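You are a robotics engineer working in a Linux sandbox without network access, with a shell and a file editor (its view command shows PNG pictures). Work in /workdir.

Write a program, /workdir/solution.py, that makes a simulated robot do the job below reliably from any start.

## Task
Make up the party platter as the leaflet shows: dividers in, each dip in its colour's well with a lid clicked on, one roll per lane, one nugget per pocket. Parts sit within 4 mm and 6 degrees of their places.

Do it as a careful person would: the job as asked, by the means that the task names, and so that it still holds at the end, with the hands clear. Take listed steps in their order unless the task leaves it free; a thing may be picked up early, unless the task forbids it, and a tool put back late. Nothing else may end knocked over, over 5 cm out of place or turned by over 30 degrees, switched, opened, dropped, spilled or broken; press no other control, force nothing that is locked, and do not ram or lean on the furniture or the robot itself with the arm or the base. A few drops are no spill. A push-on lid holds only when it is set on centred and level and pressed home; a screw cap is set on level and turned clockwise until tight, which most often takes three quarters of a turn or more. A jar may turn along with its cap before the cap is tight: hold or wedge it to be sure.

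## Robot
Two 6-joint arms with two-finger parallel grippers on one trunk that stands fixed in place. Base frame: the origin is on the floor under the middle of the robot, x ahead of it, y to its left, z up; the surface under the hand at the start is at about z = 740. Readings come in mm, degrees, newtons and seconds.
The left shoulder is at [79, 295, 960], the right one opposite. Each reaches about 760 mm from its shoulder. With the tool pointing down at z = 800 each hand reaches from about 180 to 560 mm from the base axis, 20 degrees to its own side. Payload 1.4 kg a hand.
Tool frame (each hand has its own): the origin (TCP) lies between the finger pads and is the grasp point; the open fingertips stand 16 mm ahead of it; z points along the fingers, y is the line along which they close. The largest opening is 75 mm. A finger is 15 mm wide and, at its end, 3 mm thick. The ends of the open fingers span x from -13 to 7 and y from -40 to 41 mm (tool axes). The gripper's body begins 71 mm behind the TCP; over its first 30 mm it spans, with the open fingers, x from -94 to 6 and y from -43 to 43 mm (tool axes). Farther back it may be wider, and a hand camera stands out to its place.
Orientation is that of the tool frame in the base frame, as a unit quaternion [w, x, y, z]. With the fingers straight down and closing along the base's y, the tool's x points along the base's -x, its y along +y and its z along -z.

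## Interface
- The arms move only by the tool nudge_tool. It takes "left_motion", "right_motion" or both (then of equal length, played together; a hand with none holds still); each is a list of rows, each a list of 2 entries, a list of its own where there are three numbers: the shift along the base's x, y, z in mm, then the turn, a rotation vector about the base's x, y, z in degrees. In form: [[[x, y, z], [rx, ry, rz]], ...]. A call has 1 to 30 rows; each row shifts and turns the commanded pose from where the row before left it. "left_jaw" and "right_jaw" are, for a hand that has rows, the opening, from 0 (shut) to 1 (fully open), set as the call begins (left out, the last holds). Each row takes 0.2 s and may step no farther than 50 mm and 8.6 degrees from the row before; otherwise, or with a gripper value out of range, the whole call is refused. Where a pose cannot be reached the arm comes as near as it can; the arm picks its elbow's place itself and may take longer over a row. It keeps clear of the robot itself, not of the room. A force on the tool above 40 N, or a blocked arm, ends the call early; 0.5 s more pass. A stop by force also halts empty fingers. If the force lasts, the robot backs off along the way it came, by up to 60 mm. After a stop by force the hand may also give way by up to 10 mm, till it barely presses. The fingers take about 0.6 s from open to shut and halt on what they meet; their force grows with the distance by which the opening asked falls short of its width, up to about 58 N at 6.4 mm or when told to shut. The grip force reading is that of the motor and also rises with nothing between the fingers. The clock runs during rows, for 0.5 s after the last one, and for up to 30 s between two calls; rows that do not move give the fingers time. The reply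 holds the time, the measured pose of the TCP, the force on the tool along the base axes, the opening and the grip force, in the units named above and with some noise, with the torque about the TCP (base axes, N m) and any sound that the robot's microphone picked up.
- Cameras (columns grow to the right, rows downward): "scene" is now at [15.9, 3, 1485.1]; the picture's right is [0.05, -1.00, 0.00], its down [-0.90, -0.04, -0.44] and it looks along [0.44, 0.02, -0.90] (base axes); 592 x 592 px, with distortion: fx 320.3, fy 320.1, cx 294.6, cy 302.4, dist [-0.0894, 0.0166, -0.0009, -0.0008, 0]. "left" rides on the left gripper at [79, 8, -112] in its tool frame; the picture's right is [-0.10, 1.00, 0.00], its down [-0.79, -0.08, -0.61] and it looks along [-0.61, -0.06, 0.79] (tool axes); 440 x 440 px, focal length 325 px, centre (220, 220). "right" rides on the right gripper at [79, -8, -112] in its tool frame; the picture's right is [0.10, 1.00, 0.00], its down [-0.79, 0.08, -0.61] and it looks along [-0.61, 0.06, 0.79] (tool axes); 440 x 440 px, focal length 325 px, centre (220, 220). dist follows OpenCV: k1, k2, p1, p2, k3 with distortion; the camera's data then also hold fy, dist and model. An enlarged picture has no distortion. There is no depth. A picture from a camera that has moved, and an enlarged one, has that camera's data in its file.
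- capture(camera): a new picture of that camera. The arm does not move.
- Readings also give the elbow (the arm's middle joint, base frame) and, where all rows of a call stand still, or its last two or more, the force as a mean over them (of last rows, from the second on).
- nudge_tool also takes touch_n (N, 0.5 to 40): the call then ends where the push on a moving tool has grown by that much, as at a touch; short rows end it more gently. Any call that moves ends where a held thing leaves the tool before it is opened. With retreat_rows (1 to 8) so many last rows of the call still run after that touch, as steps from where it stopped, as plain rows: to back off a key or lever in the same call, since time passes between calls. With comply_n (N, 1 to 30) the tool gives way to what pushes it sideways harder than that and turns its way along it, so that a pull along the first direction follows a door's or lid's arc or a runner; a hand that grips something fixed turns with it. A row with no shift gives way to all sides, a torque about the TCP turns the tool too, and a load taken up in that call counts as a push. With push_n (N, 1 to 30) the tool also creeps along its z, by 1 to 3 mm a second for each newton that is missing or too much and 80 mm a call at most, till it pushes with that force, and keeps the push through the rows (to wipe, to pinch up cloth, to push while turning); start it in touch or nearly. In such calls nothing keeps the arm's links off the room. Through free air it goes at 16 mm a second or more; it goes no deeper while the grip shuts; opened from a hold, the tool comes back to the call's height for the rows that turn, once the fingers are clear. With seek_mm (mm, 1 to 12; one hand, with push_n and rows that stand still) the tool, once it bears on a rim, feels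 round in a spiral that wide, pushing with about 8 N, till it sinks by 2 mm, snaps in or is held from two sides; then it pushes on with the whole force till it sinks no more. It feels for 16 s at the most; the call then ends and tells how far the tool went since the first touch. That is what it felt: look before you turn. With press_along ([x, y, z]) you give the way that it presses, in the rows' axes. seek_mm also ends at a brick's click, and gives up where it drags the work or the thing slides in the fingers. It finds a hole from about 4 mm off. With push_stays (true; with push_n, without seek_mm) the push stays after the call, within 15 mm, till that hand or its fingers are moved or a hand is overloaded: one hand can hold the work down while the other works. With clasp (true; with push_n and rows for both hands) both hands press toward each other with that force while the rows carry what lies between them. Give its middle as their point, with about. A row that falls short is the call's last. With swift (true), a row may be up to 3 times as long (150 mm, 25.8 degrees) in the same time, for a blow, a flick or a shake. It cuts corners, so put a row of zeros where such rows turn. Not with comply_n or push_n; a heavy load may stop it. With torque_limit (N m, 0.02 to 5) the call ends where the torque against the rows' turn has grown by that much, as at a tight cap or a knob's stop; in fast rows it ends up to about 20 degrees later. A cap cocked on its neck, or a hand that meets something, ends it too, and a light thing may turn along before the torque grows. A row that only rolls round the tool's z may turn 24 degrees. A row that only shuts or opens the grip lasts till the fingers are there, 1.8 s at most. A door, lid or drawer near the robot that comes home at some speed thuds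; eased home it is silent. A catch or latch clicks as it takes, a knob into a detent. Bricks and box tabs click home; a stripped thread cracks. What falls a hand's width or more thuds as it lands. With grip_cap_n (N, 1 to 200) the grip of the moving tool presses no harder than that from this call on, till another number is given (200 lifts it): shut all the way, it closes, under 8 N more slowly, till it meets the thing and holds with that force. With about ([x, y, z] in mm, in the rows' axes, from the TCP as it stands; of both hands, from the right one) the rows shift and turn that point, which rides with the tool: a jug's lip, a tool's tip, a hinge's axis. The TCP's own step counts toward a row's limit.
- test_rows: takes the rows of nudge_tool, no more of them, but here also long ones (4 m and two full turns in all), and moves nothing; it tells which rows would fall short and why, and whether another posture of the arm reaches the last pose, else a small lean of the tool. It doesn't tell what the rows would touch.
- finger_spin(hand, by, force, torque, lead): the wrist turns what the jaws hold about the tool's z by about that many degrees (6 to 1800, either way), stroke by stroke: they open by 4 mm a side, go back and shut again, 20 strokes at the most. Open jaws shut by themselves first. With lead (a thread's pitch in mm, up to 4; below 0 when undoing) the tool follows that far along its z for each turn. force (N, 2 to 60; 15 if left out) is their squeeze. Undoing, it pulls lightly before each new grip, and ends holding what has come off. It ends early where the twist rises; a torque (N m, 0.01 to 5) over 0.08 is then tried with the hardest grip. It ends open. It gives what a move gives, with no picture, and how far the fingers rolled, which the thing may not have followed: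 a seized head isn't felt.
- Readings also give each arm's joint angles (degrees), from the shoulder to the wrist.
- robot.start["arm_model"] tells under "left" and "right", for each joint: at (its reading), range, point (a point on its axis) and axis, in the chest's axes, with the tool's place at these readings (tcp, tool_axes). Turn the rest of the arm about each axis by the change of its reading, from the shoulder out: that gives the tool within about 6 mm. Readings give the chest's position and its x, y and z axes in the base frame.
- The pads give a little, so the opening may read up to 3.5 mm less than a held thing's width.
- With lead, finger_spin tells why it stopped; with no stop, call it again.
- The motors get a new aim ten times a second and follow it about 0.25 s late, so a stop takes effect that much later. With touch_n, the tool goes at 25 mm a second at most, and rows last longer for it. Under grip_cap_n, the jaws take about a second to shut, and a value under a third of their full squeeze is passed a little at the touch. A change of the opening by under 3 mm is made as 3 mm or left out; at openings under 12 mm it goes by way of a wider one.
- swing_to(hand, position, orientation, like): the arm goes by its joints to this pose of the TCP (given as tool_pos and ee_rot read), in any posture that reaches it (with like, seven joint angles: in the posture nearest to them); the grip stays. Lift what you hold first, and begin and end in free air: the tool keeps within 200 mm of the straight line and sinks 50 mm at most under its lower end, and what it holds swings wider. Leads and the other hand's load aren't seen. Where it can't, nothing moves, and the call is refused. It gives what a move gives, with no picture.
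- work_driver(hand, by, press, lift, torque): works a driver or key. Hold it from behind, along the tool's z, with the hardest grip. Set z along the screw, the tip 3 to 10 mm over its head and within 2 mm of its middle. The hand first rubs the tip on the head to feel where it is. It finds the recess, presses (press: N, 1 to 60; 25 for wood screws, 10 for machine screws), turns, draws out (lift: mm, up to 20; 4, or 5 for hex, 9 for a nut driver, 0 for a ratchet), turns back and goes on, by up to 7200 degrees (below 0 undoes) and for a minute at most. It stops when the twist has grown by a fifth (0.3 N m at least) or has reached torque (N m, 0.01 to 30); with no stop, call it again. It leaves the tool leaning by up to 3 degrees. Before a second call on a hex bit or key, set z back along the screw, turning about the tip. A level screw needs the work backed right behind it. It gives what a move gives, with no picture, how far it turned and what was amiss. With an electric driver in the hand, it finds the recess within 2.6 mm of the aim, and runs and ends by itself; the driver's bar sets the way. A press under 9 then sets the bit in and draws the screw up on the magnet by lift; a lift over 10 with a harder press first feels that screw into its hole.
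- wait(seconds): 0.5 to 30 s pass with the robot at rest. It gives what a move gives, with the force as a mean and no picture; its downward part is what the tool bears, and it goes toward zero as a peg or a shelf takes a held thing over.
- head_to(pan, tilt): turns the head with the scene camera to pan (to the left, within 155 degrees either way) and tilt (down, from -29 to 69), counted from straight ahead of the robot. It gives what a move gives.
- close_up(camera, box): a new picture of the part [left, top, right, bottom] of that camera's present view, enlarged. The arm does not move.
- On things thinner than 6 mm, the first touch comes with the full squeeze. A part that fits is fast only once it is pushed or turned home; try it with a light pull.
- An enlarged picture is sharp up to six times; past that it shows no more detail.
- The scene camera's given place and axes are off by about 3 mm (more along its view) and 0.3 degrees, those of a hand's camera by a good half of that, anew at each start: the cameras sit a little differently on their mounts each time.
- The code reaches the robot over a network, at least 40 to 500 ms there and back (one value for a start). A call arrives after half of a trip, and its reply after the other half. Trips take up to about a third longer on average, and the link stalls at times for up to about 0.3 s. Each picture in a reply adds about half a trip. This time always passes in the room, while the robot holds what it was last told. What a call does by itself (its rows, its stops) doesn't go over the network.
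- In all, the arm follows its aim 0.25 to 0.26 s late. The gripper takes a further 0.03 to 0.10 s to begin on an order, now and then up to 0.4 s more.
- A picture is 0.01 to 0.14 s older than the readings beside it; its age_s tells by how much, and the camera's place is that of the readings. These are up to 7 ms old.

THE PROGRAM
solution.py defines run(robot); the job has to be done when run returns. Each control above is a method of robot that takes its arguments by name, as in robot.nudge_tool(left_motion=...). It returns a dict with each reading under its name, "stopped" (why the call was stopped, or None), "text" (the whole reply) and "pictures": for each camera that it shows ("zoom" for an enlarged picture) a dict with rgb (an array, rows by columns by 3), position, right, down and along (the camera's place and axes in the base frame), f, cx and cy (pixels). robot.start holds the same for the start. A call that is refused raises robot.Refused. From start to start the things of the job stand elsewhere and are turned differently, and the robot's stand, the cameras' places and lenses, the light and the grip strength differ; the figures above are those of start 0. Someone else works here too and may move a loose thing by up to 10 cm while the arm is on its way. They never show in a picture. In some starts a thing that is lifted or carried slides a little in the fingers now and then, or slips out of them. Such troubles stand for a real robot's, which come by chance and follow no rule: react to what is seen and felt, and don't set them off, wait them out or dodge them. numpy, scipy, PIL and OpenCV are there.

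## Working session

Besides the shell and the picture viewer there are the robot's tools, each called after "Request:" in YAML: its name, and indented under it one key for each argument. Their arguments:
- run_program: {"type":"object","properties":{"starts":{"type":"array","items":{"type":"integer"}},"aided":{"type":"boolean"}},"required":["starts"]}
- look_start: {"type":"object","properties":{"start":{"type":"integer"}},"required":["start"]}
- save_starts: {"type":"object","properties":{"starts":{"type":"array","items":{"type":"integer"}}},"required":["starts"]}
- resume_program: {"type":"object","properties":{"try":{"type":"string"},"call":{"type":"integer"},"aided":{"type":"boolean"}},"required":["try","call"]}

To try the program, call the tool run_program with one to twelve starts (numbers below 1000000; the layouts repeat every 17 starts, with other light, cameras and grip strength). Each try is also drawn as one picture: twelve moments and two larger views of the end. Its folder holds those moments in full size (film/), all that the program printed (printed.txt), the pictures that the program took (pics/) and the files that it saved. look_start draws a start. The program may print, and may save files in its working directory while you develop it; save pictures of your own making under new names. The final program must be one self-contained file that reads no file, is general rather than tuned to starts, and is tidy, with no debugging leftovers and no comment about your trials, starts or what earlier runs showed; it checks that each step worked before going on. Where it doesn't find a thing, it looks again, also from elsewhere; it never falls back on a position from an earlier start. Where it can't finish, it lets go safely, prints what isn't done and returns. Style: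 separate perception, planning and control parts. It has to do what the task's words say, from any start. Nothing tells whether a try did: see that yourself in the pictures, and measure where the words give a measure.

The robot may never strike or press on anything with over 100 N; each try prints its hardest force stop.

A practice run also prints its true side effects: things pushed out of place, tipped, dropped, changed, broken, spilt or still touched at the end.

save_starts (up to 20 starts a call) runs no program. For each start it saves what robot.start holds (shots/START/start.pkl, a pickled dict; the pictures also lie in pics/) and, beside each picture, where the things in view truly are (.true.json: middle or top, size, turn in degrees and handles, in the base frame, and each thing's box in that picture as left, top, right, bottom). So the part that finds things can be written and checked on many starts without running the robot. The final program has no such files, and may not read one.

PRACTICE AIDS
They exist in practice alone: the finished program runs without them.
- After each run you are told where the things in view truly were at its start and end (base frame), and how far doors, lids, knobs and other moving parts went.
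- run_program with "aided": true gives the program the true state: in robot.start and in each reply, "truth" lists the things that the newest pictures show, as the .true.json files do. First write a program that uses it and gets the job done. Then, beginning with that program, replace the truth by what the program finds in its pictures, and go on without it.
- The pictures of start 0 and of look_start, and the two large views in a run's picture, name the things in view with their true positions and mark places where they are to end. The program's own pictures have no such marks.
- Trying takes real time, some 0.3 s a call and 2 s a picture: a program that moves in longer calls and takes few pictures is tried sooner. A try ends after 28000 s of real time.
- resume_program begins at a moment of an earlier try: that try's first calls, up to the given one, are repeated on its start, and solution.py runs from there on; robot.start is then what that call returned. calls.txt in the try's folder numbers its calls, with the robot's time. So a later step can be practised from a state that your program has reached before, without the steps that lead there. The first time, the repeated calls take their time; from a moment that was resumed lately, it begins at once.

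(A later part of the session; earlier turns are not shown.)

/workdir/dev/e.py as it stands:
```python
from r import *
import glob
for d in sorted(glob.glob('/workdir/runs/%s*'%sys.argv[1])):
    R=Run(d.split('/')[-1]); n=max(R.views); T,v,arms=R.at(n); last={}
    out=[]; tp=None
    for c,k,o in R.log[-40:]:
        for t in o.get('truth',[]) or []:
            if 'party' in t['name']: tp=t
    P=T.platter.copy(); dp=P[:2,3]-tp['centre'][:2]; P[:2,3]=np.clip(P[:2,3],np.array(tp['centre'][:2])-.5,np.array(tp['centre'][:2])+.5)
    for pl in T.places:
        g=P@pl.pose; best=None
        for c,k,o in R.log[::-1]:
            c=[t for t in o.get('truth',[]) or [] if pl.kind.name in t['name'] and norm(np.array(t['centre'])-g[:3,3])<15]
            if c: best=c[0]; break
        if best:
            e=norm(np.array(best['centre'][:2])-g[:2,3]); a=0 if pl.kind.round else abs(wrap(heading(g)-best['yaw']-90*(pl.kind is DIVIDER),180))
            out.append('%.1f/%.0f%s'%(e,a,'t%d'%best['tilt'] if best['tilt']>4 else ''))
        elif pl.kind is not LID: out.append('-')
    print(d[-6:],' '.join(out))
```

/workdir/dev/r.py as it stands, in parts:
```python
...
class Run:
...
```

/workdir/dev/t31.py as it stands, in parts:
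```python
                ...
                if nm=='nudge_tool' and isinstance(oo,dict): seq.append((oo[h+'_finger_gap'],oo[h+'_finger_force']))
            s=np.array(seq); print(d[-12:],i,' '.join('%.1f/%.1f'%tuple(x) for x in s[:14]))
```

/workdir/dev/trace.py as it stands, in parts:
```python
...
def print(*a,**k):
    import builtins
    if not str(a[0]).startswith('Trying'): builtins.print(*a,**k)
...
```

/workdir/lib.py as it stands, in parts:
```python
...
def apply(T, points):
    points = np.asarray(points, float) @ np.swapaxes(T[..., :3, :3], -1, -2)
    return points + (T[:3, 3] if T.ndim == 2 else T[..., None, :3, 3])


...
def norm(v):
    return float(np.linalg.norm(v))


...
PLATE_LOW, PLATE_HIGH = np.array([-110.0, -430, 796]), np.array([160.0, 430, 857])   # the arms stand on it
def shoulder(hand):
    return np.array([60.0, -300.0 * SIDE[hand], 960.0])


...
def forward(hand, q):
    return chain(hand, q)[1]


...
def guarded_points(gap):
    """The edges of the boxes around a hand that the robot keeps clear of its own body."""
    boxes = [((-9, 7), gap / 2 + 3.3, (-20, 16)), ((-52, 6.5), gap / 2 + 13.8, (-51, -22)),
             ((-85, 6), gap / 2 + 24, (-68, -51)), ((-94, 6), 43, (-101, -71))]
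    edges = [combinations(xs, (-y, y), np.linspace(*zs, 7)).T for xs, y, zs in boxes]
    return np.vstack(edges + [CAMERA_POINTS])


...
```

Request:
run_program:
  starts: [340,357,343,344,345,346,348,354,356]
  aided: true

```text
start 340: the program ran to its end; ended at 1973 s after 829 calls; force stops 0; side effects: none; picture: runs/052_start340/film.png
truly, at the start (base frame, mm): party platter middle [350.0, -16.0, 755.0], turned -90.0 degrees; platter divider middle [345.0, -393.0, 767.0], turned -90.0 degrees; platter divider middle [345.0, -439.0, 767.0], turned -90.0 degrees; golden spring roll middle [177.0, 400.0, 760.0], turned 90.0 degrees; golden spring roll middle [239.0, 393.0, 760.0], turned 90.0 degrees; golden spring roll middle [316.0, 351.0, 760.0], turned -89.0 degrees; golden spring roll middle [374.0, 357.0, 760.0], turned -93.0 degrees; golden spring roll middle [432.0, 351.0, 760.0], turned -88.0 degrees; golden spring roll middle [490.0, 357.0, 760.0], turned -91.0 degrees; golden nugget middle [217.0, 282.0, 759.0], turned -3.0 degrees; golden nugget middle [254.0, 195.0, 759.0], turned -100.0 degrees; golden nugget middle [316.0, 220.0, 759.0], turned 92.0 degrees; golden nugget middle [374.0, 228.0, 759.0], turned -87.0 degrees; golden nugget middle [626.0, 238.0, 751.0], turned -133.0 degrees; golden nugget middle [490.0, 228.0, 759.0], turned -94.0 degrees; chilli dip cup middle [335.0, -239.0, 764.0], turned -90.0 degrees
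truly, at the end (base frame, mm): party platter middle [350.0, -16.0, 755.0], turned -90.0 degrees; platter divider middle [351.0, -58.0, 765.0], turned -90.0 degrees; platter divider middle [349.0, 26.0, 765.0], turned -90.0 degrees; golden spring roll middle [251.0, 90.0, 758.0], turned 90.0 degrees; golden spring roll middle [408.0, 89.0, 758.0], turned 90.0 degrees; golden spring roll middle [368.0, 90.0, 758.0], turned -90.0 degrees; golden spring roll middle [290.0, 89.0, 758.0], turned -90.0 degrees; golden spring roll middle [328.0, 90.0, 758.0], turned -90.0 degrees; golden spring roll middle [447.0, 90.0, 758.0], turned -91.0 degrees; golden nugget middle [350.0, -94.0, 757.0], turned -177.0 degrees; golden nugget middle [429.0, -152.0, 757.0], turned 180.0 degrees; golden nugget middle [272.0, -152.0, 757.0], turned -177.0 degrees; golden nugget middle [430.0, -93.0, 757.0], turned 0.0 degrees; golden nugget middle [273.0, -95.0, 757.0], turned 180.0 degrees; golden nugget middle [352.0, -151.0, 757.0], turned -176.0 degrees; chilli dip cup middle [272.0, -17.0, 762.0], turned -90.0 degrees
The platter is made up.

start 357: the program ran to its end; ended at 1869 s after 818 calls; force stops 0; side effects: none; picture: runs/052_start357/film.png
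truly, at the start (base frame, mm): party platter middle [350.0, -16.0, 755.0], turned -90.0 degrees; platter divider middle [345.0, -393.0, 767.0], turned -90.0 degrees; platter divider middle [345.0, -439.0, 767.0], turned -90.0 degrees; golden spring roll middle [178.0, 400.0, 760.0], turned 90.0 degrees; golden spring roll middle [239.0, 393.0, 760.0], turned 90.0 degrees; golden spring roll middle [316.0, 351.0, 760.0], turned -89.0 degrees; golden spring roll middle [374.0, 357.0, 760.0], turned -93.0 degrees; golden spring roll middle [432.0, 351.0, 760.0], turned -88.0 degrees; golden spring roll middle [490.0, 357.0, 760.0], turned -91.0 degrees; golden nugget middle [217.0, 282.0, 759.0], turned -3.0 degrees; golden nugget middle [254.0, 195.0, 759.0], turned -100.0 degrees; golden nugget middle [316.0, 220.0, 759.0], turned 92.0 degrees; golden nugget middle [374.0, 228.0, 759.0], turned -87.0 degrees; golden nugget middle [626.0, 237.0, 751.0], turned -133.0 degrees; golden nugget middle [490.0, 228.0, 759.0], turned -94.0 degrees; chilli dip cup middle [335.0, -239.0, 764.0], turned -90.0 degrees
truly, at the end (base frame, mm): party platter middle [350.0, -16.0, 755.0], turned -90.0 degrees; platter divider middle [350.0, 26.0, 765.0], turned -90.0 degrees; platter divider middle [351.0, -58.0, 765.0], turned -90.0 degrees; golden spring roll middle [250.0, 90.0, 758.0], turned -91.0 degrees; golden spring roll middle [368.0, 90.0, 758.0], turned 90.0 degrees; golden spring roll middle [447.0, 90.0, 758.0], turned -90.0 degrees; golden spring roll middle [290.0, 89.0, 758.0], turned -91.0 degrees; golden spring roll middle [332.0, 88.0, 758.0], turned -90.0 degrees; golden spring roll middle [409.0, 89.0, 758.0], turned -90.0 degrees; golden nugget middle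 [350.0, -93.0, 757.0], turned -179.0 degrees; golden nugget middle [429.0, -154.0, 757.0], turned 179.0 degrees; golden nugget middle [273.0, -151.0, 757.0], turned -177.0 degrees; golden nugget middle [430.0, -94.0, 757.0], turned 0.0 degrees; golden nugget middle [272.0, -95.0, 757.0], turned -2.0 degrees; golden nugget middle [349.0, -151.0, 757.0], turned 179.0 degrees; chilli dip cup middle [272.0, -17.0, 762.0], turned -90.0 degrees
The platter is made up.

start 343: the program ran to its end; ended at 2244 s after 946 calls; force stops 0; side effects: none; picture: runs/052_start343/film.png
truly, at the start (base frame, mm): party platter middle [365.0, -75.0, 755.0], turned -91.0 degrees; platter divider middle [327.0, -462.0, 767.0], turned -91.0 degrees; platter divider middle [326.0, -508.0, 767.0], turned -91.0 degrees; golden spring roll middle [200.0, 301.0, 760.0], turned -87.0 degrees; golden spring roll middle [258.0, 307.0, 760.0], turned -92.0 degrees; golden spring roll middle [316.0, 301.0, 760.0], turned -89.0 degrees; golden spring roll middle [374.0, 307.0, 760.0], turned -93.0 degrees; golden spring roll middle [432.0, 301.0, 760.0], turned -88.0 degrees; golden spring roll middle [490.0, 307.0, 760.0], turned -91.0 degrees; golden nugget middle [200.0, 170.0, 759.0], turned -85.0 degrees; golden nugget middle [258.0, 178.0, 759.0], turned -96.0 degrees; golden nugget middle [316.0, 170.0, 759.0], turned 92.0 degrees; golden nugget middle [388.0, 147.0, 759.0], turned -63.0 degrees; golden nugget middle [617.0, 183.0, 751.0], turned 11.0 degrees; golden nugget middle [479.0, 198.0, 759.0], turned 156.0 degrees; chilli dip cup middle [353.0, -317.0, 764.0], turned -93.0 degrees
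truly, at the end (base frame, mm): party platter middle [365.0, -75.0, 755.0], turned -91.0 degrees; platter divider middle [366.0, -33.0, 765.0], turned -91.0 degrees; platter divider middle [364.0, -117.0, 765.0], turned -91.0 degrees; golden spring roll middle [268.0, 31.0, 758.0], turned -91.0 degrees; golden spring roll middle [424.0, 29.0, 758.0], turned -90.0 degrees; golden spring roll middle [386.0, 30.0, 758.0], turned -92.0 degrees; golden spring roll middle [347.0, 31.0, 758.0], turned -91.0 degrees; golden spring roll middle [308.0, 30.0, 758.0], turned -92.0 degrees; golden spring roll middle [464.0, 30.0, 758.0], turned -91.0 degrees; golden nugget middle [286.0, -150.0, 757.0], turned 179.0 degrees; golden nugget middle [440.0, -213.0, 757.0], turned -180.0 degrees; golden nugget middle [363.0, -212.0, 757.0], turned 0.0 degrees; golden nugget middle [287.0, -212.0, 757.0], turned -2.0 degrees; golden nugget middle [365.0, -153.0, 757.0], turned -2.0 degrees; golden nugget middle [443.0, -153.0, 757.0], turned -4.0 degrees; chilli dip cup middle [287.0, -75.0, 762.0], turned -94.0 degrees
The platter is made up.

start 344: the program ran to its end; ended at 1841 s after 839 calls; force stops 0; side effects: none; picture: runs/052_start344/film.png
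truly, at the start (base frame, mm): party platter middle [317.0, 20.0, 755.0], turned -88.0 degrees; platter divider middle [339.0, -377.0, 767.0], turned -89.0 degrees; platter divider middle [340.0, -423.0, 767.0], turned -89.0 degrees; golden spring roll middle [189.0, 436.0, 760.0], turned -85.0 degrees; golden spring roll middle [246.0, 444.0, 760.0], turned -90.0 degrees; golden spring roll middle [305.0, 440.0, 760.0], turned -87.0 degrees; golden spring roll middle [362.0, 448.0, 760.0], turned -91.0 degrees; golden spring roll middle [421.0, 443.0, 760.0], turned -86.0 degrees; golden spring roll middle [531.0, 478.0, 756.0], turned 137.0 degrees; golden nugget middle [193.0, 305.0, 759.0], turned -83.0 degrees; golden nugget middle [251.0, 315.0, 759.0], turned -94.0 degrees; golden nugget middle [309.0, 309.0, 759.0], turned 94.0 degrees; golden nugget middle [367.0, 319.0, 759.0], turned -85.0 degrees; golden nugget middle [425.0, 313.0, 759.0], turned 88.0 degrees; golden nugget middle [479.0, 354.0, 759.0], turned 97.0 degrees; chilli dip cup middle [327.0, -223.0, 764.0], turned -89.0 degrees
truly, at the end (base frame, mm): party platter middle [317.0, 20.0, 755.0], turned -88.0 degrees; platter divider middle [315.0, 62.0, 765.0], turned -88.0 degrees; platter divider middle [318.0, -22.0, 765.0], turned -88.0 degrees; golden spring roll middle [215.0, 121.0, 758.0], turned -88.0 degrees; golden spring roll middle [291.0, 124.0, 758.0], turned 92.0 degrees; golden spring roll middle [372.0, 128.0, 758.0], turned -87.0 degrees; golden spring roll middle [333.0, 127.0, 758.0], turned -88.0 degrees; golden spring roll middle [410.0, 129.0, 758.0], turned -88.0 degrees; golden spring roll middle [252.0, 125.0, 758.0], turned 92.0 degrees; golden nugget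 middle [242.0, -63.0, 757.0], turned -1.0 degrees; golden nugget middle [324.0, -117.0, 757.0], turned -179.0 degrees; golden nugget middle [321.0, -59.0, 757.0], turned -176.0 degrees; golden nugget middle [399.0, -54.0, 757.0], turned 0.0 degrees; golden nugget middle [243.0, -119.0, 757.0], turned 0.0 degrees; golden nugget middle [402.0, -111.0, 757.0], turned -176.0 degrees; chilli dip cup middle [239.0, 16.0, 762.0], turned -87.0 degrees
The platter is made up.

start 345: the program ran to its end; ended at 1784 s after 744 calls; force stops 0; side effects: none; picture: runs/052_start345/film.png
truly, at the start (base frame, mm): party platter middle [342.0, 49.0, 755.0], turned -89.0 degrees; platter divider middle [345.0, -343.0, 767.0], turned -90.0 degrees; platter divider middle [345.0, -389.0, 767.0], turned -90.0 degrees; golden spring roll middle [179.0, 472.0, 760.0], turned 108.0 degrees; golden spring roll middle [241.0, 430.0, 760.0], turned -88.0 degrees; golden spring roll middle [299.0, 428.0, 760.0], turned -85.0 degrees; golden spring roll middle [356.0, 438.0, 760.0], turned -89.0 degrees; golden spring roll middle [415.0, 435.0, 760.0], turned -84.0 degrees; golden spring roll middle [531.0, 482.0, 752.0], turned 119.0 degrees; golden nugget middle [191.0, 290.0, 759.0], turned -81.0 degrees; golden nugget middle [249.0, 302.0, 759.0], turned -92.0 degrees; golden nugget middle [307.0, 297.0, 759.0], turned 96.0 degrees; golden nugget middle [365.0, 309.0, 759.0], turned -83.0 degrees; golden nugget middle [472.0, 347.0, 759.0], turned -7.0 degrees; golden nugget middle [563.0, 337.0, 751.0], turned 159.0 degrees; chilli dip cup middle [335.0, -189.0, 764.0], turned -90.0 degrees
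truly, at the end (base frame, mm): party platter middle [342.0, 49.0, 755.0], turned -89.0 degrees; platter divider middle [340.0, 91.0, 765.0], turned -89.0 degrees; platter divider middle [343.0, 7.0, 765.0], turned -89.0 degrees; golden spring roll middle [240.0, 154.0, 758.0], turned -90.0 degrees; golden spring roll middle [321.0, 153.0, 758.0], turned -89.0 degrees; golden spring roll middle [399.0, 155.0, 758.0], turned -89.0 degrees; golden spring roll middle [359.0, 154.0, 758.0], turned -89.0 degrees; golden spring roll middle [438.0, 156.0, 758.0], turned -90.0 degrees; golden spring roll middle [280.0, 154.0, 758.0], turned 90.0 degrees; golden nugget middle [267.0, -31.0, 757.0], turned -175.0 degrees; golden nugget middle [343.0, -29.0, 757.0], turned -178.0 degrees; golden nugget middle [266.0, -89.0, 757.0], turned -177.0 degrees; golden nugget middle [342.0, -88.0, 757.0], turned 0.0 degrees; golden nugget middle [424.0, -85.0, 757.0], turned -2.0 degrees; golden nugget middle [421.0, -29.0, 757.0], turned -179.0 degrees; chilli dip cup middle [264.0, 47.0, 762.0], turned -88.0 degrees
The platter is made up.

start 346: the program ran to its end; ended at 2106 s after 840 calls; force stops 0; side effects: none; picture: runs/052_start346/film.png
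truly, at the start (base frame, mm): party platter middle [347.0, 46.0, 755.0], turned -93.0 degrees; platter divider middle [338.0, -362.0, 767.0], turned -86.0 degrees; platter divider middle [342.0, -408.0, 767.0], turned -86.0 degrees; golden spring roll middle [183.0, 421.0, 760.0], turned -85.0 degrees; golden spring roll middle [241.0, 429.0, 760.0], turned -90.0 degrees; golden spring roll middle [299.0, 424.0, 760.0], turned -87.0 degrees; golden spring roll middle [357.0, 432.0, 760.0], turned -91.0 degrees; golden spring roll middle [415.0, 428.0, 760.0], turned -86.0 degrees; golden spring roll middle [508.0, 462.0, 759.0], turned -33.0 degrees; golden nugget middle [187.0, 332.0, 759.0], turned -88.0 degrees; golden nugget middle [182.0, 269.0, 759.0], turned 169.0 degrees; golden nugget middle [301.0, 270.0, 759.0], turned 177.0 degrees; golden nugget middle [345.0, 341.0, 759.0], turned -175.0 degrees; golden nugget middle [419.0, 297.0, 759.0], turned 88.0 degrees; golden nugget middle [632.0, 261.0, 751.0], turned -89.0 degrees; chilli dip cup middle [317.0, -210.0, 764.0], turned -86.0 degrees
truly, at the end (base frame, mm): party platter middle [347.0, 46.0, 755.0], turned -93.0 degrees; platter divider middle [349.0, 88.0, 765.0], turned -93.0 degrees; platter divider middle [344.0, 4.0, 765.0], turned -93.0 degrees; golden spring roll middle [254.0, 156.0, 758.0], turned -93.0 degrees; golden spring roll middle [333.0, 153.0, 758.0], turned -93.0 degrees; golden spring roll middle [373.0, 150.0, 758.0], turned -94.0 degrees; golden spring roll middle [451.0, 147.0, 758.0], turned -94.0 degrees; golden spring roll middle [412.0, 149.0, 758.0], turned -93.0 degrees; golden spring roll middle [294.0, 154.0, 758.0], turned -94.0 degrees; golden nugget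 middle [266.0, -28.0, 757.0], turned -6.0 degrees; golden nugget middle [423.0, -36.0, 757.0], turned 178.0 degrees; golden nugget middle [339.0, -88.0, 757.0], turned -180.0 degrees; golden nugget middle [417.0, -94.0, 757.0], turned 180.0 degrees; golden nugget middle [262.0, -86.0, 757.0], turned 179.0 degrees; golden nugget middle [343.0, -33.0, 757.0], turned 0.0 degrees; chilli dip cup middle [269.0, 50.0, 762.0], turned -89.0 degrees
The platter is made up.

start 348: the program ran to its end; ended at 1719 s after 821 calls; force stops 0; side effects: none; picture: runs/052_start348/film.png
truly, at the start (base frame, mm): party platter middle [400.0, 34.0, 755.0], turned -90.0 degrees; platter divider middle [395.0, -343.0, 767.0], turned -90.0 degrees; platter divider middle [395.0, -389.0, 767.0], turned -90.0 degrees; golden spring roll middle [250.0, 401.0, 760.0], turned -87.0 degrees; golden spring roll middle [308.0, 407.0, 760.0], turned -92.0 degrees; golden spring roll middle [366.0, 401.0, 760.0], turned -89.0 degrees; golden spring roll middle [375.0, 492.0, 753.0], turned 0.0 degrees; golden spring roll middle [493.0, 469.0, 760.0], turned 85.0 degrees; golden nugget middle [250.0, 270.0, 759.0], turned -85.0 degrees; golden nugget middle [308.0, 278.0, 759.0], turned -96.0 degrees; golden nugget middle [366.0, 270.0, 759.0], turned 92.0 degrees; golden nugget middle [429.0, 381.0, 759.0], turned 159.0 degrees; golden nugget middle [633.0, 299.0, 751.0], turned -97.0 degrees; golden nugget middle [562.0, 306.0, 759.0], turned 83.0 degrees; chilli dip cup middle [385.0, -189.0, 764.0], turned -90.0 degrees; mustard dip cup middle [480.0, -189.0, 764.0], turned -90.0 degrees
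truly, at the end (base frame, mm): party platter middle [400.0, 34.0, 755.0], turned -90.0 degrees; platter divider middle [400.0, -8.0, 765.0], turned -90.0 degrees; platter divider middle [399.0, 76.0, 765.0], turned -90.0 degrees; golden spring roll middle [459.0, 140.0, 758.0], turned -90.0 degrees; golden spring roll middle [420.0, 139.0, 758.0], turned -91.0 degrees; golden spring roll middle [498.0, 140.0, 758.0], turned -91.0 degrees; golden spring roll middle [340.0, 140.0, 758.0], turned -92.0 degrees; golden spring roll middle [381.0, 138.0, 758.0], turned 90.0 degrees; golden spring roll middle [302.0, 141.0, 758.0], turned -90.0 degrees; golden nugget middle [478.0, -43.0, 757.0], turned -2.0 degrees; golden nugget middle [401.0, -102.0, 757.0], turned 180.0 degrees; golden nugget middle [401.0, -44.0, 757.0], turned -178.0 degrees; golden nugget middle [479.0, -101.0, 757.0], turned -179.0 degrees; golden nugget middle [324.0, -44.0, 757.0], turned -3.0 degrees; golden nugget middle [324.0, -102.0, 757.0], turned 1.0 degrees; chilli dip cup middle [322.0, 33.0, 762.0], turned -91.0 degrees
The platter is made up.

start 354: the program ran to its end; ended at 1916 s after 826 calls; force stops 0; side effects: none; picture: runs/052_start354/film.png
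truly, at the start (base frame, mm): party platter middle [352.0, 107.0, 755.0], turned -85.0 degrees; platter divider middle [345.0, -293.0, 767.0], turned -90.0 degrees; platter divider middle [345.0, -339.0, 767.0], turned -90.0 degrees; golden spring roll middle [192.0, 492.0, 760.0], turned -85.0 degrees; golden spring roll middle [250.0, 500.0, 760.0], turned -90.0 degrees; golden spring roll middle [308.0, 495.0, 760.0], turned -87.0 degrees; golden spring roll middle [366.0, 503.0, 760.0], turned -91.0 degrees; golden spring roll middle [424.0, 499.0, 760.0], turned -86.0 degrees; golden spring roll middle [482.0, 506.0, 760.0], turned -89.0 degrees; golden nugget middle [178.0, 354.0, 759.0], turned -97.0 degrees; golden nugget middle [254.0, 371.0, 759.0], turned -94.0 degrees; golden nugget middle [312.0, 365.0, 759.0], turned 94.0 degrees; golden nugget middle [370.0, 374.0, 759.0], turned -85.0 degrees; golden nugget middle [428.0, 342.0, 759.0], turned -101.0 degrees; golden nugget middle [579.0, 420.0, 751.0], turned 125.0 degrees; chilli dip cup middle [352.0, -155.0, 764.0], turned 84.0 degrees
truly, at the end (base frame, mm): party platter middle [353.0, 107.0, 755.0], turned -85.0 degrees; platter divider middle [357.0, 66.0, 765.0], turned -85.0 degrees; platter divider middle [348.0, 150.0, 765.0], turned -85.0 degrees; golden spring roll middle [443.0, 222.0, 758.0], turned -87.0 degrees; golden spring roll middle [325.0, 212.0, 758.0], turned -85.0 degrees; golden spring roll middle [364.0, 213.0, 758.0], turned -85.0 degrees; golden spring roll middle [285.0, 207.0, 758.0], turned -85.0 degrees; golden spring roll middle [405.0, 219.0, 758.0], turned -85.0 degrees; golden spring roll middle [246.0, 203.0, 758.0], turned -86.0 degrees; golden nugget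 middle [281.0, 22.0, 757.0], turned -174.0 degrees; golden nugget middle [367.0, -29.0, 757.0], turned -173.0 degrees; golden nugget middle [439.0, 35.0, 757.0], turned 7.0 degrees; golden nugget middle [287.0, -35.0, 757.0], turned 7.0 degrees; golden nugget middle [444.0, -21.0, 757.0], turned -174.0 degrees; golden nugget middle [358.0, 29.0, 757.0], turned 4.0 degrees; chilli dip cup middle [274.0, 100.0, 762.0], turned 92.0 degrees
The platter is made up.

start 356: the program ran to its end; ended at 1661 s after 782 calls; force stops 0; side effects: none; picture: runs/052_start356/film.png
truly, at the start (base frame, mm): party platter middle [376.0, 31.0, 755.0], turned -88.0 degrees; platter divider middle [327.0, -355.0, 767.0], turned -89.0 degrees; platter divider middle [328.0, -401.0, 767.0], turned -89.0 degrees; golden spring roll middle [243.0, 420.0, 760.0], turned -88.0 degrees; golden spring roll middle [302.0, 418.0, 760.0], turned -85.0 degrees; golden spring roll middle [359.0, 429.0, 760.0], turned -89.0 degrees; golden spring roll middle [417.0, 427.0, 760.0], turned -84.0 degrees; golden spring roll middle [475.0, 437.0, 760.0], turned -87.0 degrees; golden nugget middle [184.0, 327.0, 759.0], turned 95.0 degrees; golden nugget middle [249.0, 280.0, 759.0], turned -83.0 degrees; golden nugget middle [312.0, 288.0, 759.0], turned 96.0 degrees; golden nugget middle [369.0, 300.0, 759.0], turned -83.0 degrees; golden nugget middle [417.0, 338.0, 759.0], turned -81.0 degrees; golden nugget middle [507.0, 341.0, 759.0], turned 121.0 degrees; chilli dip cup middle [314.0, -201.0, 764.0], turned -89.0 degrees; mustard dip cup middle [493.0, -303.0, 764.0], turned 9.0 degrees
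truly, at the end (base frame, mm): party platter middle [376.0, 31.0, 755.0], turned -88.0 degrees; platter divider middle [374.0, 73.0, 765.0], turned -88.0 degrees; platter divider middle [377.0, -11.0, 765.0], turned -88.0 degrees; golden spring roll middle [272.0, 133.0, 758.0], turned -89.0 degrees; golden spring roll middle [314.0, 133.0, 758.0], turned -90.0 degrees; golden spring roll middle [392.0, 137.0, 758.0], turned -88.0 degrees; golden spring roll middle [471.0, 139.0, 758.0], turned -89.0 degrees; golden spring roll middle [353.0, 134.0, 758.0], turned -89.0 degrees; golden spring roll middle [433.0, 137.0, 758.0], turned -88.0 degrees; golden nugget middle [300.0, -49.0, 757.0], turned -176.0 degrees; golden nugget middle [301.0, -108.0, 757.0], turned 1.0 degrees; golden nugget middle [377.0, -46.0, 757.0], turned -178.0 degrees; golden nugget middle [455.0, -46.0, 757.0], turned -2.0 degrees; golden nugget middle [382.0, -105.0, 757.0], turned 1.0 degrees; golden nugget middle [458.0, -104.0, 757.0], turned -176.0 degrees; chilli dip cup middle [297.0, 28.0, 762.0], turned -87.0 degrees
The platter is made up.
```

```bash
cd /workdir/dev; python3 e.py 052; for d in ../runs/052_*; do echo $d; grep -c . $d/out.txt; grep -h "SETBACK\|Trying\|Not done\|Giving" $d/out.txt $d/printed.txt | sort | uniq -c | cut -c1-160; done
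```

```text
art340 1.1/0 1.1/0 - - 0.4/0 1.6/1 1.3/0 1.8/0 2.3/0 0.9/0 0.8/0 0.6/0 2.1/4 0.8/3 2.1/0 0.6/3 0.7/0
art343 0.4/1 1.3/1 - - 0.8/0 0.9/1 2.1/0 0.8/2 0.5/1 1.7/2 0.8/1 2.9/0 1.8/0 1.6/2 0.6/4 0.1/2 2.6/1
art344 0.7/0 1.1/0 - - 0.9/0 1.8/0 0.7/1 0.6/0 2.3/0 2.2/0 1.2/0 1.6/2 1.6/1 2.2/2 0.6/2 1.3/2 2.0/3
art345 1.4/0 0.6/0 - - 0.4/0 1.0/1 1.0/0 1.5/0 1.5/0 1.1/1 1.9/1 1.5/3 2.8/1 0.8/2 1.4/0 0.6/1 1.5/4
art346 0.3/0 0.9/0 - - 0.6/0 0.9/1 1.1/0 1.3/1 0.9/0 1.1/1 0.6/0 0.6/3 2.4/3 0.4/2 2.6/1 0.7/3 1.4/3
art348 1.4/0 1.1/0 - - 0.6/0 1.0/1 0.6/0 0.5/1 1.5/0 1.3/2 1.7/0 1.4/1 0.5/0 1.4/1 1.5/2 0.6/2 1.5/3
art354 1.9/0 1.0/0 - - 1.9/0 0.7/2 2.1/0 1.6/0 1.0/0 0.7/0 1.2/1 1.0/1 1.8/2 0.6/2 1.7/2 2.4/1 1.8/1
art356 0.0/0 0.7/0 - - 0.6/0 1.3/1 2.7/0 0.6/0 2.1/1 2.0/2 1.2/1 1.5/2 1.7/1 1.4/1 1.9/4 1.8/0 1.1/2
art357 0.5/0 1.0/0 - - 0.7/0 2.3/0 0.9/0 2.3/0 1.9/0 1.5/1 2.0/1 1.6/1 2.1/1 1.6/3 1.6/0 1.6/1 0.7/2
../runs/052_start340
221
      1 #460 SETBACK the left arm was stopped: out of reach (125, 125)
../runs/052_start343
248
      1 #477 SETBACK the left arm was stopped: stopped in row 11 (left hand): the held thing left the tool; the commanded pose is now the measured one (112, 113
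../runs/052_start344
226
../runs/052_start345
203
      1 #200 SETBACK the right arm was stopped: stopped in row 12 (right hand): the held thing left the tool; the commanded pose is now the measured one (120, 1
../runs/052_start346
227
      1 #440 SETBACK the left arm was stopped: out of reach (109, 116)
      1 #457 SETBACK the left arm was stopped: out of reach (80, 80)
../runs/052_start348
217
../runs/052_start354
218
      1 #189 SETBACK no dip is found that can be put in (88, 112)
../runs/052_start356
210
      1 #110 SETBACK the dip is not where it was (14, 51)
../runs/052_start357
222
      1 #201 SETBACK the right arm was stopped: stopped in row 10 (right hand): the held thing left the tool; the commanded pose is now the measured one (120, 1
      1 #756 SETBACK the left arm was stopped: stopped in row 6 (left hand): the held thing left the tool; the commanded pose is now the measured one (67, 69)
```

View /workdir/runs/052_start340/film.png

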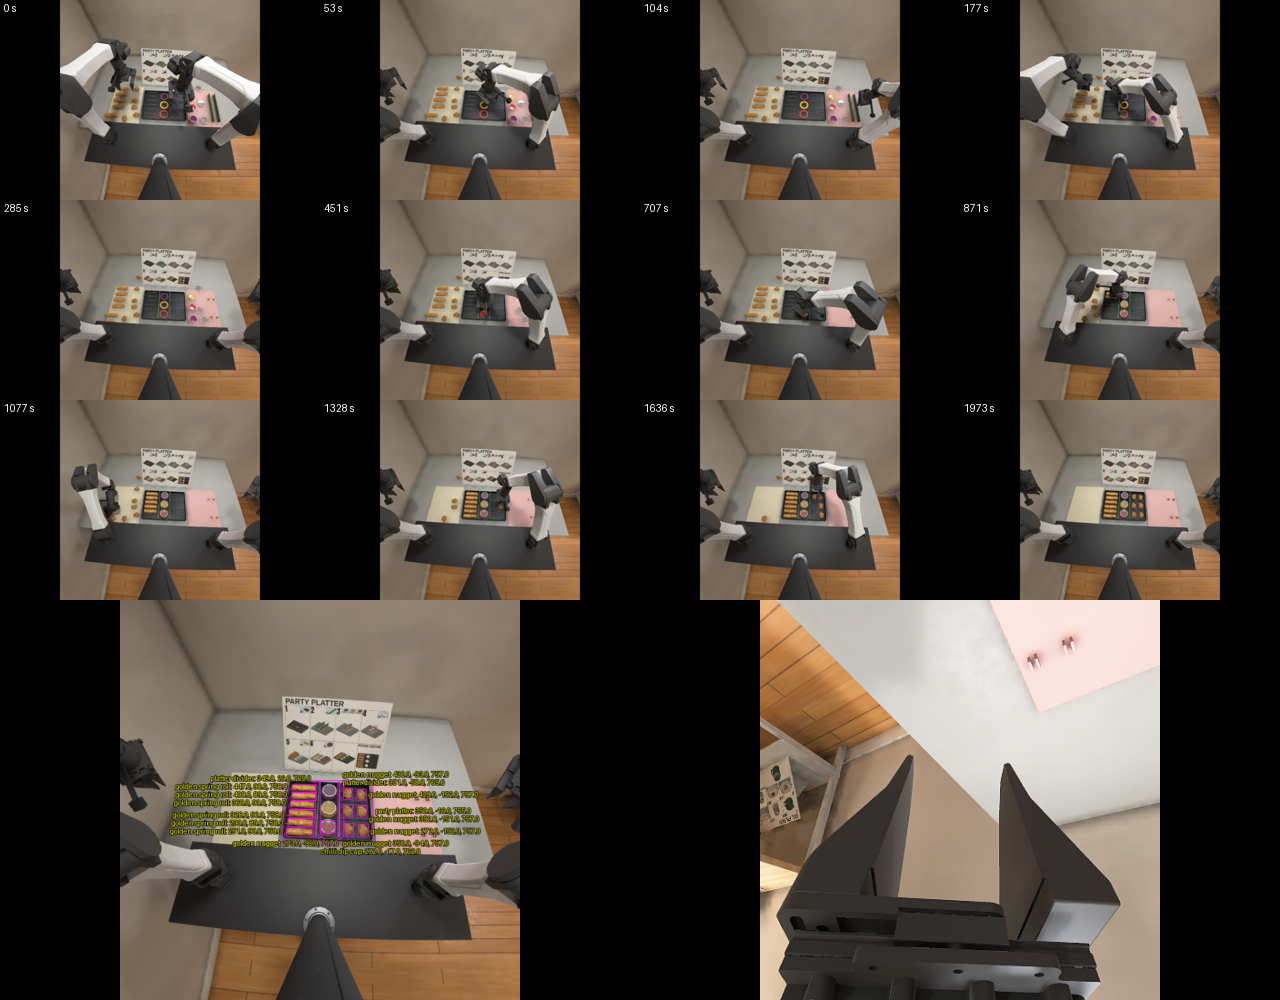

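```bash
cd /workdir/dev; grep -n "MOVE\|SETBACK\|shut" ../runs/052_start340/out.txt | sed -n 14,40p | cut -c1-220; echo; grep -n "MOVE\|SETBACK\|shut" ../runs/052_start346/out.txt | sed -n 14,42p | cut -c1-220; cat t24.py; cat t34.py
```

```text
56:  shut 56.4 10.9
63:#279 t630 MOVE r lid(535,-317)->(271,-16) c0.9 y0 t20 l0 a0 g57/72/66
66:  shut 56.8 12.8
74:#323 t769 MOVE l roll(488,356)->(448,89) c1.0 y180 t0 l0 a0 g28/44/33
77:  shut 24.3 3.7
82:#348 t827 MOVE l roll(237,390)->(408,89) c1.0 y180 t0 l0 a0 g28/44/33
85:  shut 23.6 5.4
89:#373 t885 MOVE l roll(316,352)->(369,89) c1.0 y180 t0 l0 a0 g28/44/33
92:  shut 23.2 6.3
96:#397 t937 MOVE l roll(430,350)->(329,88) c1.0 y180 t0 l0 a0 g28/44/33
99:  shut 23.4 5.5
103:#421 t989 MOVE l roll(372,355)->(290,88) c1.0 y180 t0 l0 a0 g28/44/33
106:  shut 25.8 1.8
110:#445 t1042 MOVE l roll(175,399)->(235,401)* c5.4 y180 t0 l-46 a0 g0/0/0
112:#447 t1050 MOVE l roll(174,401)->(234,404)* c7.1 y180 t0 l-51 a0 g0/0/0
115:#460 SETBACK the left arm was stopped: out of reach (125, 125)
117:#464 t1091 MOVE l roll(215,401)->(251,88) c2.7 y180 t-10 l-6 a-2 g28/43/33
120:  shut 26.2 2.0
125:#492 t730 MOVE r nugget(252,193)->(428,-152) c2.3 y180 t20 l0 a0 g35/50/44
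128:  shut 33.6 9.5
133:#523 t1154 MOVE l nugget(487,226)->(350,-152) c2.9 y0 t-20 l0 a0 g35/50/44
136:  shut 34.0 9.0
141:#551 t1236 MOVE r nugget(347,-151)->(350,-152) c1.7 y180 t0 l0 a0 g35/44/44
144:  shut 33.6 9.7
148:#578 t1311 MOVE l nugget(314,218)->(272,-153) c2.0 y0 t0 l0 a0 g35/50/44
151:  shut 34.0 9.7
155:#604 t1370 MOVE r nugget(268,-154)->(272,-153) c1.7 y180 t0 l0 a0 g35/44/44

53:  shut 56.8 10.7
62:#271 t664 MOVE r lid(189,-313)->(268,49) c1.7 y15 t-15 l0 a0 g56/71/62
65:  shut 56.8 12.7
73:#312 t805 MOVE l roll(356,430)->(450,145) c1.0 y0 t0 l0 a0 g28/44/33
76:  shut 26.3 1.8
80:#337 t866 MOVE l roll(414,426)->(410,147) c0.7 y180 t0 l0 a0 g28/44/37
83:  shut 25.9 2.0
87:#362 t929 MOVE l roll(298,422)->(371,149) c1.1 y180 t0 l0 a0 g28/44/33
90:  shut 25.6 2.7
94:#386 t986 MOVE l roll(240,426)->(331,151) c0.9 y0 t0 l0 a0 g28/44/37
97:  shut 24.4 3.2
101:#411 t1050 MOVE l roll(507,460)->(292,154) c2.4 y180 t20 l0 a3 g28/44/33
104:  shut 23.7 5.1
108:#438 t1120 MOVE l roll(181,419)->(252,155) c4.9 y0 t0 l0 a30 g28/44/33
109:#440 SETBACK the left arm was stopped: out of reach (109, 116)
111:#444 t1137 MOVE l roll(180,419)->(253,155) c5.1 y0 t0 l0 a30 g28/44/33
114:  shut 24.4 3.4
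115:#457 SETBACK the left arm was stopped: out of reach (80, 80)
122:#477 t1213 MOVE l roll(254,159)->(253,156) c5.8 y180 t0 l0 a0 g28/35/33
125:  shut 25.9 1.8
130:#508 t1284 MOVE l nugget(343,338)->(417,-94) c2.9 y180 t20 l0 a0 g35/50/44
133:  shut 33.7 8.5
138:#534 t766 MOVE r nugget(419,-95)->(417,-94) c1.7 y180 t0 l0 a0 g35/44/44
141:  shut 34.2 6.4
145:#559 t1366 MOVE l nugget(300,268)->(339,-90) c1.3 y180 t10 l0 a0 g35/50/44
148:  shut 33.7 8.7
153:#587 t1493 MOVE l nugget(416,295)->(261,-86) c1.1 y180 t0 l0 a0 g35/50/44
156:  shut 33.7 8.7
161:#615 t1561 MOVE l nugget(180,266)->(350,300)* c5.9 y180 t-30 l0 a0 g35/50/44
from r import *
R=Run(sys.argv[1]); a,b=int(sys.argv[2]),int(sys.argv[3]); xy=np.array(eval(sys.argv[4]))
for n in range(a,b):
    name,k,o=R.log[n]
    if not isinstance(o,dict): continue
    tr=[(t['centre'],t['yaw'],t['tilt']) for t in o.get('truth',[]) if 'roll' in t['name'] and norm(np.array(t['centre'][:2])-xy)<60]
    print(n,name,{x:y for x,y in k.items() if 'motion' not in x},o.get('left_tool_pos'),o.get('left_contact_force'),o.get('left_finger_gap'),o.get('left_finger_force'),tr if name!='nudge_tool' else '')
from r import *
import glob
np.set_printoptions(precision=1,suppress=True,linewidth=200)
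rows=[]
for d in sorted(glob.glob('/workdir/runs/0[2345]*')):
    try: L=pickle.load(open(d+'/log.pkl','rb'))
    except Exception: continue
    for i,(name,k,o) in enumerate(L):
        if name!='nudge_tool' or not isinstance(o,dict): continue
        h='left' if 'left_motion' in k else 'right'
        if o[h+'_tool_pos'][0]>300 and 'out of reach' not in o['text']: continue
        q=np.delete(o[h+'_joint angles'],2); g=guarded_points(o[h+'_finger_gap']); pts=apply(forward(h,q),g)
        dp=np.linalg.norm(np.maximum(np.maximum(PLATE_LOW-pts,pts-PLATE_HIGH),0),axis=-1); da=np.linalg.norm((pts-shoulder(h))[:,:2],axis=-1)-62
        oo='out of reach' in o['text']
        if oo or min(dp.min(),da.min())<9: rows.append((min(dp.min(),da.min()),oo,d[14:],i,'plate' if dp.min()<da.min() else 'arm',g[np.minimum(dp,da).argmin()],o[h+'_finger_gap'],q))
seen=set()
for r in sorted(rows,key=lambda r:r[0]):
    key=(r[2],r[1],r[3]//15)
    if key in seen: continue
    seen.add(key); print('%.1f'%r[0],*r[1:])
```

```bash
cd /workdir/dev; cat > t35.py <<'E'
from r import *
np.set_printoptions(precision=1,suppress=True,linewidth=200)
R=Run(sys.argv[1]); a,b=int(sys.argv[2]),int(sys.argv[3])
def room(h,q,gap):
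    g=guarded_points(gap); pts=apply(forward(h,q),g)
    dp=np.linalg.norm(np.maximum(np.maximum(PLATE_LOW-pts,pts-PLATE_HIGH),0),axis=-1); da=np.linalg.norm((pts-shoulder(h))[:,:2],axis=-1)-62
    return '%.1f/%.1f'%(dp.min(),da.min()), g[dp.argmin()]
for n in range(a,b):
    name,k,o=R.log[n]
    if name!='nudge_tool' or not isinstance(o,dict): print(n,name); continue
    h='left' if 'left_motion' in k else 'right'
    q=np.delete(o[h+'_joint angles'],2)
    t=o['text']
    print(n,h,len(k[h+'_motion']),np.sum(np.array(k[h+'_motion'])[:,0],0),{x:y for x,y in k.items() if 'motion' not in x},o[h+'_tool_pos'],q,o[h+'_finger_gap'],*room(h,q,o[h+'_finger_gap']))
    if 'out of reach' in t: print('    ',t[:600].replace('\n',' | '))
E
python3 t35.py 052_start340 446 462; python3 t35.py 052_start346 438 460
```

```text
446 left 23 [-67.0 317.3   5.5] {'left_jaw': 0.0} [226.8, 400.6, 833.8] [ -7.5  35.9 115.3  75.7 102.1 -88.2] 0.0 52.8/116.9 [-9.0 -3.3 16.0]
447 capture
448 left 11 [-6.7  2.3 -2.4] {'left_jaw': 0.0} [218.6, 404.6, 830.6] [-12.7  34.0 116.3  76.2  98.3 -99.7] 0.0 44.7/111.2 [ 7.0 -3.3 16.0]
449 capture
450 left 12 [-34.6   0.0 -37.4] {} [183.1, 403.5, 795.3] [ -15.0   39.3  123.0   68.2   98.9 -101.0] 0.0 11.5/80.6 [-9.0 -3.3 16.0]
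451 left 5 [-3.9  0.4 -3.9] {} [180.2, 403.8, 791.5] [ -15.3   39.5  123.7   67.0   98.9 -101.0] 0.0 12.9/78.6 [-9.0 -3.3 16.0]
452 left 4 [-2.6  0.3 -2.3] {} [177.6, 404.2, 789.1] [ -15.5   39.7  124.5   66.0   99.2 -101.2] 0.0 12.7/75.7 [-9.0 -3.3 10.0]
453 left 3 [-1.6  0.0 -1.3] {} [175.7, 404.5, 787.6] [ -15.7   39.8  124.9   65.5   99.3 -101.3] 0.0 12.9/74.2 [-9.0 -3.3 10.0]
454 left 7 [-5.4 -0.1 -4.5] {} [169.6, 404.5, 783.4] [ -15.9   40.0  126.4   63.7   99.6 -101.6] 0.0 12.7/68.8 [-9.0 -3.3 -2.0]
455 left 4 [-2.7 -0.1 -2.6] {} [167.6, 404.2, 780.4] [ -16.0   40.4  126.9   62.8   99.7 -101.7] 0.0 13.5/66.7 [-9.0 -3.3 -2.0]
456 left 4 [-2.9  0.3 -2.2] {} [165.0, 405.1, 778.6] [ -16.4   40.6  127.5   62.0  100.0 -101.9] 0.0 13.0/64.5 [  6.5 -13.8 -22.0]
457 left 4 [-3.1 -0.4 -2.5] {} [162.1, 404.9, 776.3] [ -16.6   40.7  128.2   61.1  100.1 -101.9] 0.0 10.1/62.0 [  6.5 -13.8 -22.0]
458 left 30 [ 58.4   1.2   0.0] {} [217.8, 407.6, 780.1] [ -13.8   47.1  112.4   71.8   98.3 -100.1] 0.0 49.1/111.7 [-9.0 -3.3 16.0]
459 left 3 [ 2.0  0.1 -0.0] {} [218.5, 407.6, 780.1] [ -13.8   47.3  112.1   72.1   98.3 -100.1] 0.0 49.3/112.1 [-9.0 -3.3 16.0]
460 left 30 [66.2 -3.0 55.8] {} [277.7, 405.8, 821.8] [-11.3  48.2  95.0  87.5  96.1 -98.5] 0.0 103.0/162.9 [ 7.0 -3.3 16.0]
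     t: 1084.9 | left_tool_pos: [277.7, 405.8, 821.8] | left_ee_rot: [-0.286, 0.639, 0.638, -0.322] | left_contact_force: [-1.9, -0.3, 0.6] | left_ft_torque: [0.0, -0.01, -0.04] | left_finger_gap: 0.0 | left_finger_force: 0.0 | left_joint angles: [-11.3, 48.2, 0.0, 95.0, 87.5, 96.1, -98.5] | left_elbow: [273.2, 342.9, 1135.9] | left hand out of reach, approached as far as the arm can: row 27 (row 27: joint 4 at its end (1 is at the shoulder); short by 6.0 mm and 0.0 degrees) | right_tool_pos: [268.8, -464.8, 1047.2] | right_ee_rot: [0.159, 0.326, 0.93, -0.057] | right_contact_force: [-0.3, -0.2, -0.2] | right_ft_torque: [0.
461 left 28 [ -9.9  56.5 223.3] {} [266.7, 460.1, 1045.3] [-37.8  -8.5  97.2  72.2  89.9  -0.2] 0.0 202.4/51.4 [  7.0   3.3  16.0]
438 capture
439 left 30 [  35.2  162.0   89.5] {'left_jaw': 0.5866666666666667} [329.9, 317.0, 913.5] [ -9.9   5.8 113.6  55.7  85.4  21.7] 43.5 157.6/97.9 [  7.0  25.1  16.0]
440 left 21 [-152.7  131.7  -90.1] {'left_jaw': 0.5866666666666667} [201.4, 434.2, 833.6] [-51.3   0.8 139.4  39.7  90.4  39.2] 43.5 6.0/62.1 [  6.5  35.5 -22.0]
     t: 1132.2 | left_tool_pos: [201.4, 434.2, 833.6] | left_ee_rot: [-0.001, 0.71, -0.704, -0.004] | left_contact_force: [0.4, -1.0, 0.9] | left_ft_torque: [-0.04, 0.02, 0.01] | left_finger_gap: 43.5 | left_finger_force: 0.2 | left_joint angles: [-51.3, 0.8, 0.0, 139.4, 39.7, 90.4, 39.2] | left_elbow: [75.1, 317.9, 1223.9] | left hand out of reach, approached as far as the arm can: row 14 (row 14: the arm would meet the robot's body; short by 5.0 mm and 1.0 degrees) | right_tool_pos: [268.0, -462.0, 1048.2] | right_ee_rot: [0.158, 0.32, 0.933, -0.054] | right_contact_force: [0.4, 0.8, 0.2] | right_ft_torque: [0.03, 0.01, 0
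441 left 19 [  66.2   27.3  212.3] {} [265.2, 461.6, 1043.4] [-38.1  -8.5  97.5  72.1  90.2   0.1] 43.5 197.7/51.2 [  7.0  25.1  16.0]
442 close_up
443 close_up
444 close_up
445 left 19 [ -89.9  -12.3 -224.3] {'left_jaw': 0.5866666666666667} [174.4, 447.5, 821.4] [-59.4   2.0 141.7  36.7  91.0  36.4] 43.5 7.7/51.9 [  6.5  35.5 -31.7]
446 capture
447 left 6 [  2.8   3.7 -17.4] {} [177.9, 452.2, 804.0] [-59.2   6.3 142.4  31.7  91.0  36.5] 43.5 11.0/56.4 [  6.0  45.8 -51.0]
448 left 4 [-0.3  1.2 -5.2] {} [178.3, 453.2, 799.1] [-59.1   6.8 143.1  29.7  91.1  36.5] 43.5 11.9/56.4 [  6.0  45.8 -56.7]
449 left 4 [-0.1 -0.2 -3.8] {} [177.7, 453.0, 795.2] [-59.4   7.8 143.3  28.8  91.0  36.4] 43.5 12.0/56.4 [  6.0  45.8 -59.5]
450 left 3 [ 0.0  0.3 -2.0] {} [178.1, 454.1, 793.1] [-59.4   8.3 143.3  28.2  91.0  36.4] 43.5 12.8/57.1 [  6.0  45.8 -62.3]
451 left 7 [-0.1  0.4 -7.9] {} [177.8, 454.0, 785.2] [-59.4   9.9 144.1  25.8  91.0  36.3] 43.5 12.2/56.3 [  6.0  45.8 -68.0]
452 left 4 [-0.2  0.3 -4.7] {} [178.0, 454.7, 781.3] [-59.5  10.8 144.3  24.4  91.0  36.2] 43.5 13.5/56.9 [  6.0  45.8 -68.0]
453 left 4 [-0.4 -0.0 -5.2] {} [178.0, 454.6, 775.6] [-59.5  12.1 144.7  22.8  91.0  36.2] 43.5 13.2/56.7 [  6.0  45.8 -68.0]
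454 left 4 [-0.1  0.9 -4.3] {} [177.7, 455.3, 771.7] [-59.6  13.1 144.8  21.7  91.0  36.0] 43.5 14.0/56.8 [  6.0  45.8 -68.0]
455 left 9 [ 0.0  0.0  0.0] {'grip_cap_n': 2.5, 'left_jaw': 0.0} [176.8, 454.3, 770.7] [-59.8  13.4 144.9  21.6  90.9  35.8] 24.4 13.5/55.9 [  6.0  43.0 -86.0]
456 left 12 [ 2.0 -3.1 54.0] {} [177.5, 450.4, 822.4] [-59.1   1.7 141.6  36.2  90.9  36.4] 24.4 10.7/53.3 [  6.5  26.0 -31.7]
457 left 25 [  73.8 -266.1   -2.1] {} [183.2, 444.7, 822.8] [-57.1   1.6 141.7  36.6  90.8  38.2] 24.4 4.9/55.9 [  6.5  26.0 -31.7]
     t: 1169.1 | left_tool_pos: [183.2, 444.7, 822.8] | left_ee_rot: [-0.001, 0.739, -0.674, -0.008] | left_contact_force: [-1.8, -0.6, -1.0] | left_ft_torque: [0.08, -0.02, -0.03] | left_finger_gap: 24.4 | left_finger_force: 3.6 | left_joint angles: [-57.1, 1.6, 0.0, 141.7, 36.6, 90.8, 38.2] | left_elbow: [74.9, 323.1, 1224.1] | left hand out of reach, approached as far as the arm can: row 2 (row 2: the arm would meet the robot's body; short by 5.0 mm and 0.0 degrees) | right_tool_pos: [268.0, -461.9, 1048.2] | right_ee_rot: [0.158, 0.32, 0.933, -0.054] | right_contact_force: [0.1, 0.2, -0.6] | right_ft_torque: [0.02, 0.0,
458 left 10 [ 0.0  0.0  0.0] {} [183.2, 444.8, 822.8] [-57.1   1.6 141.7  36.5  90.8  38.2] 24.4 5.3/56.0 [  6.5  26.0 -31.7]
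459 capture
```

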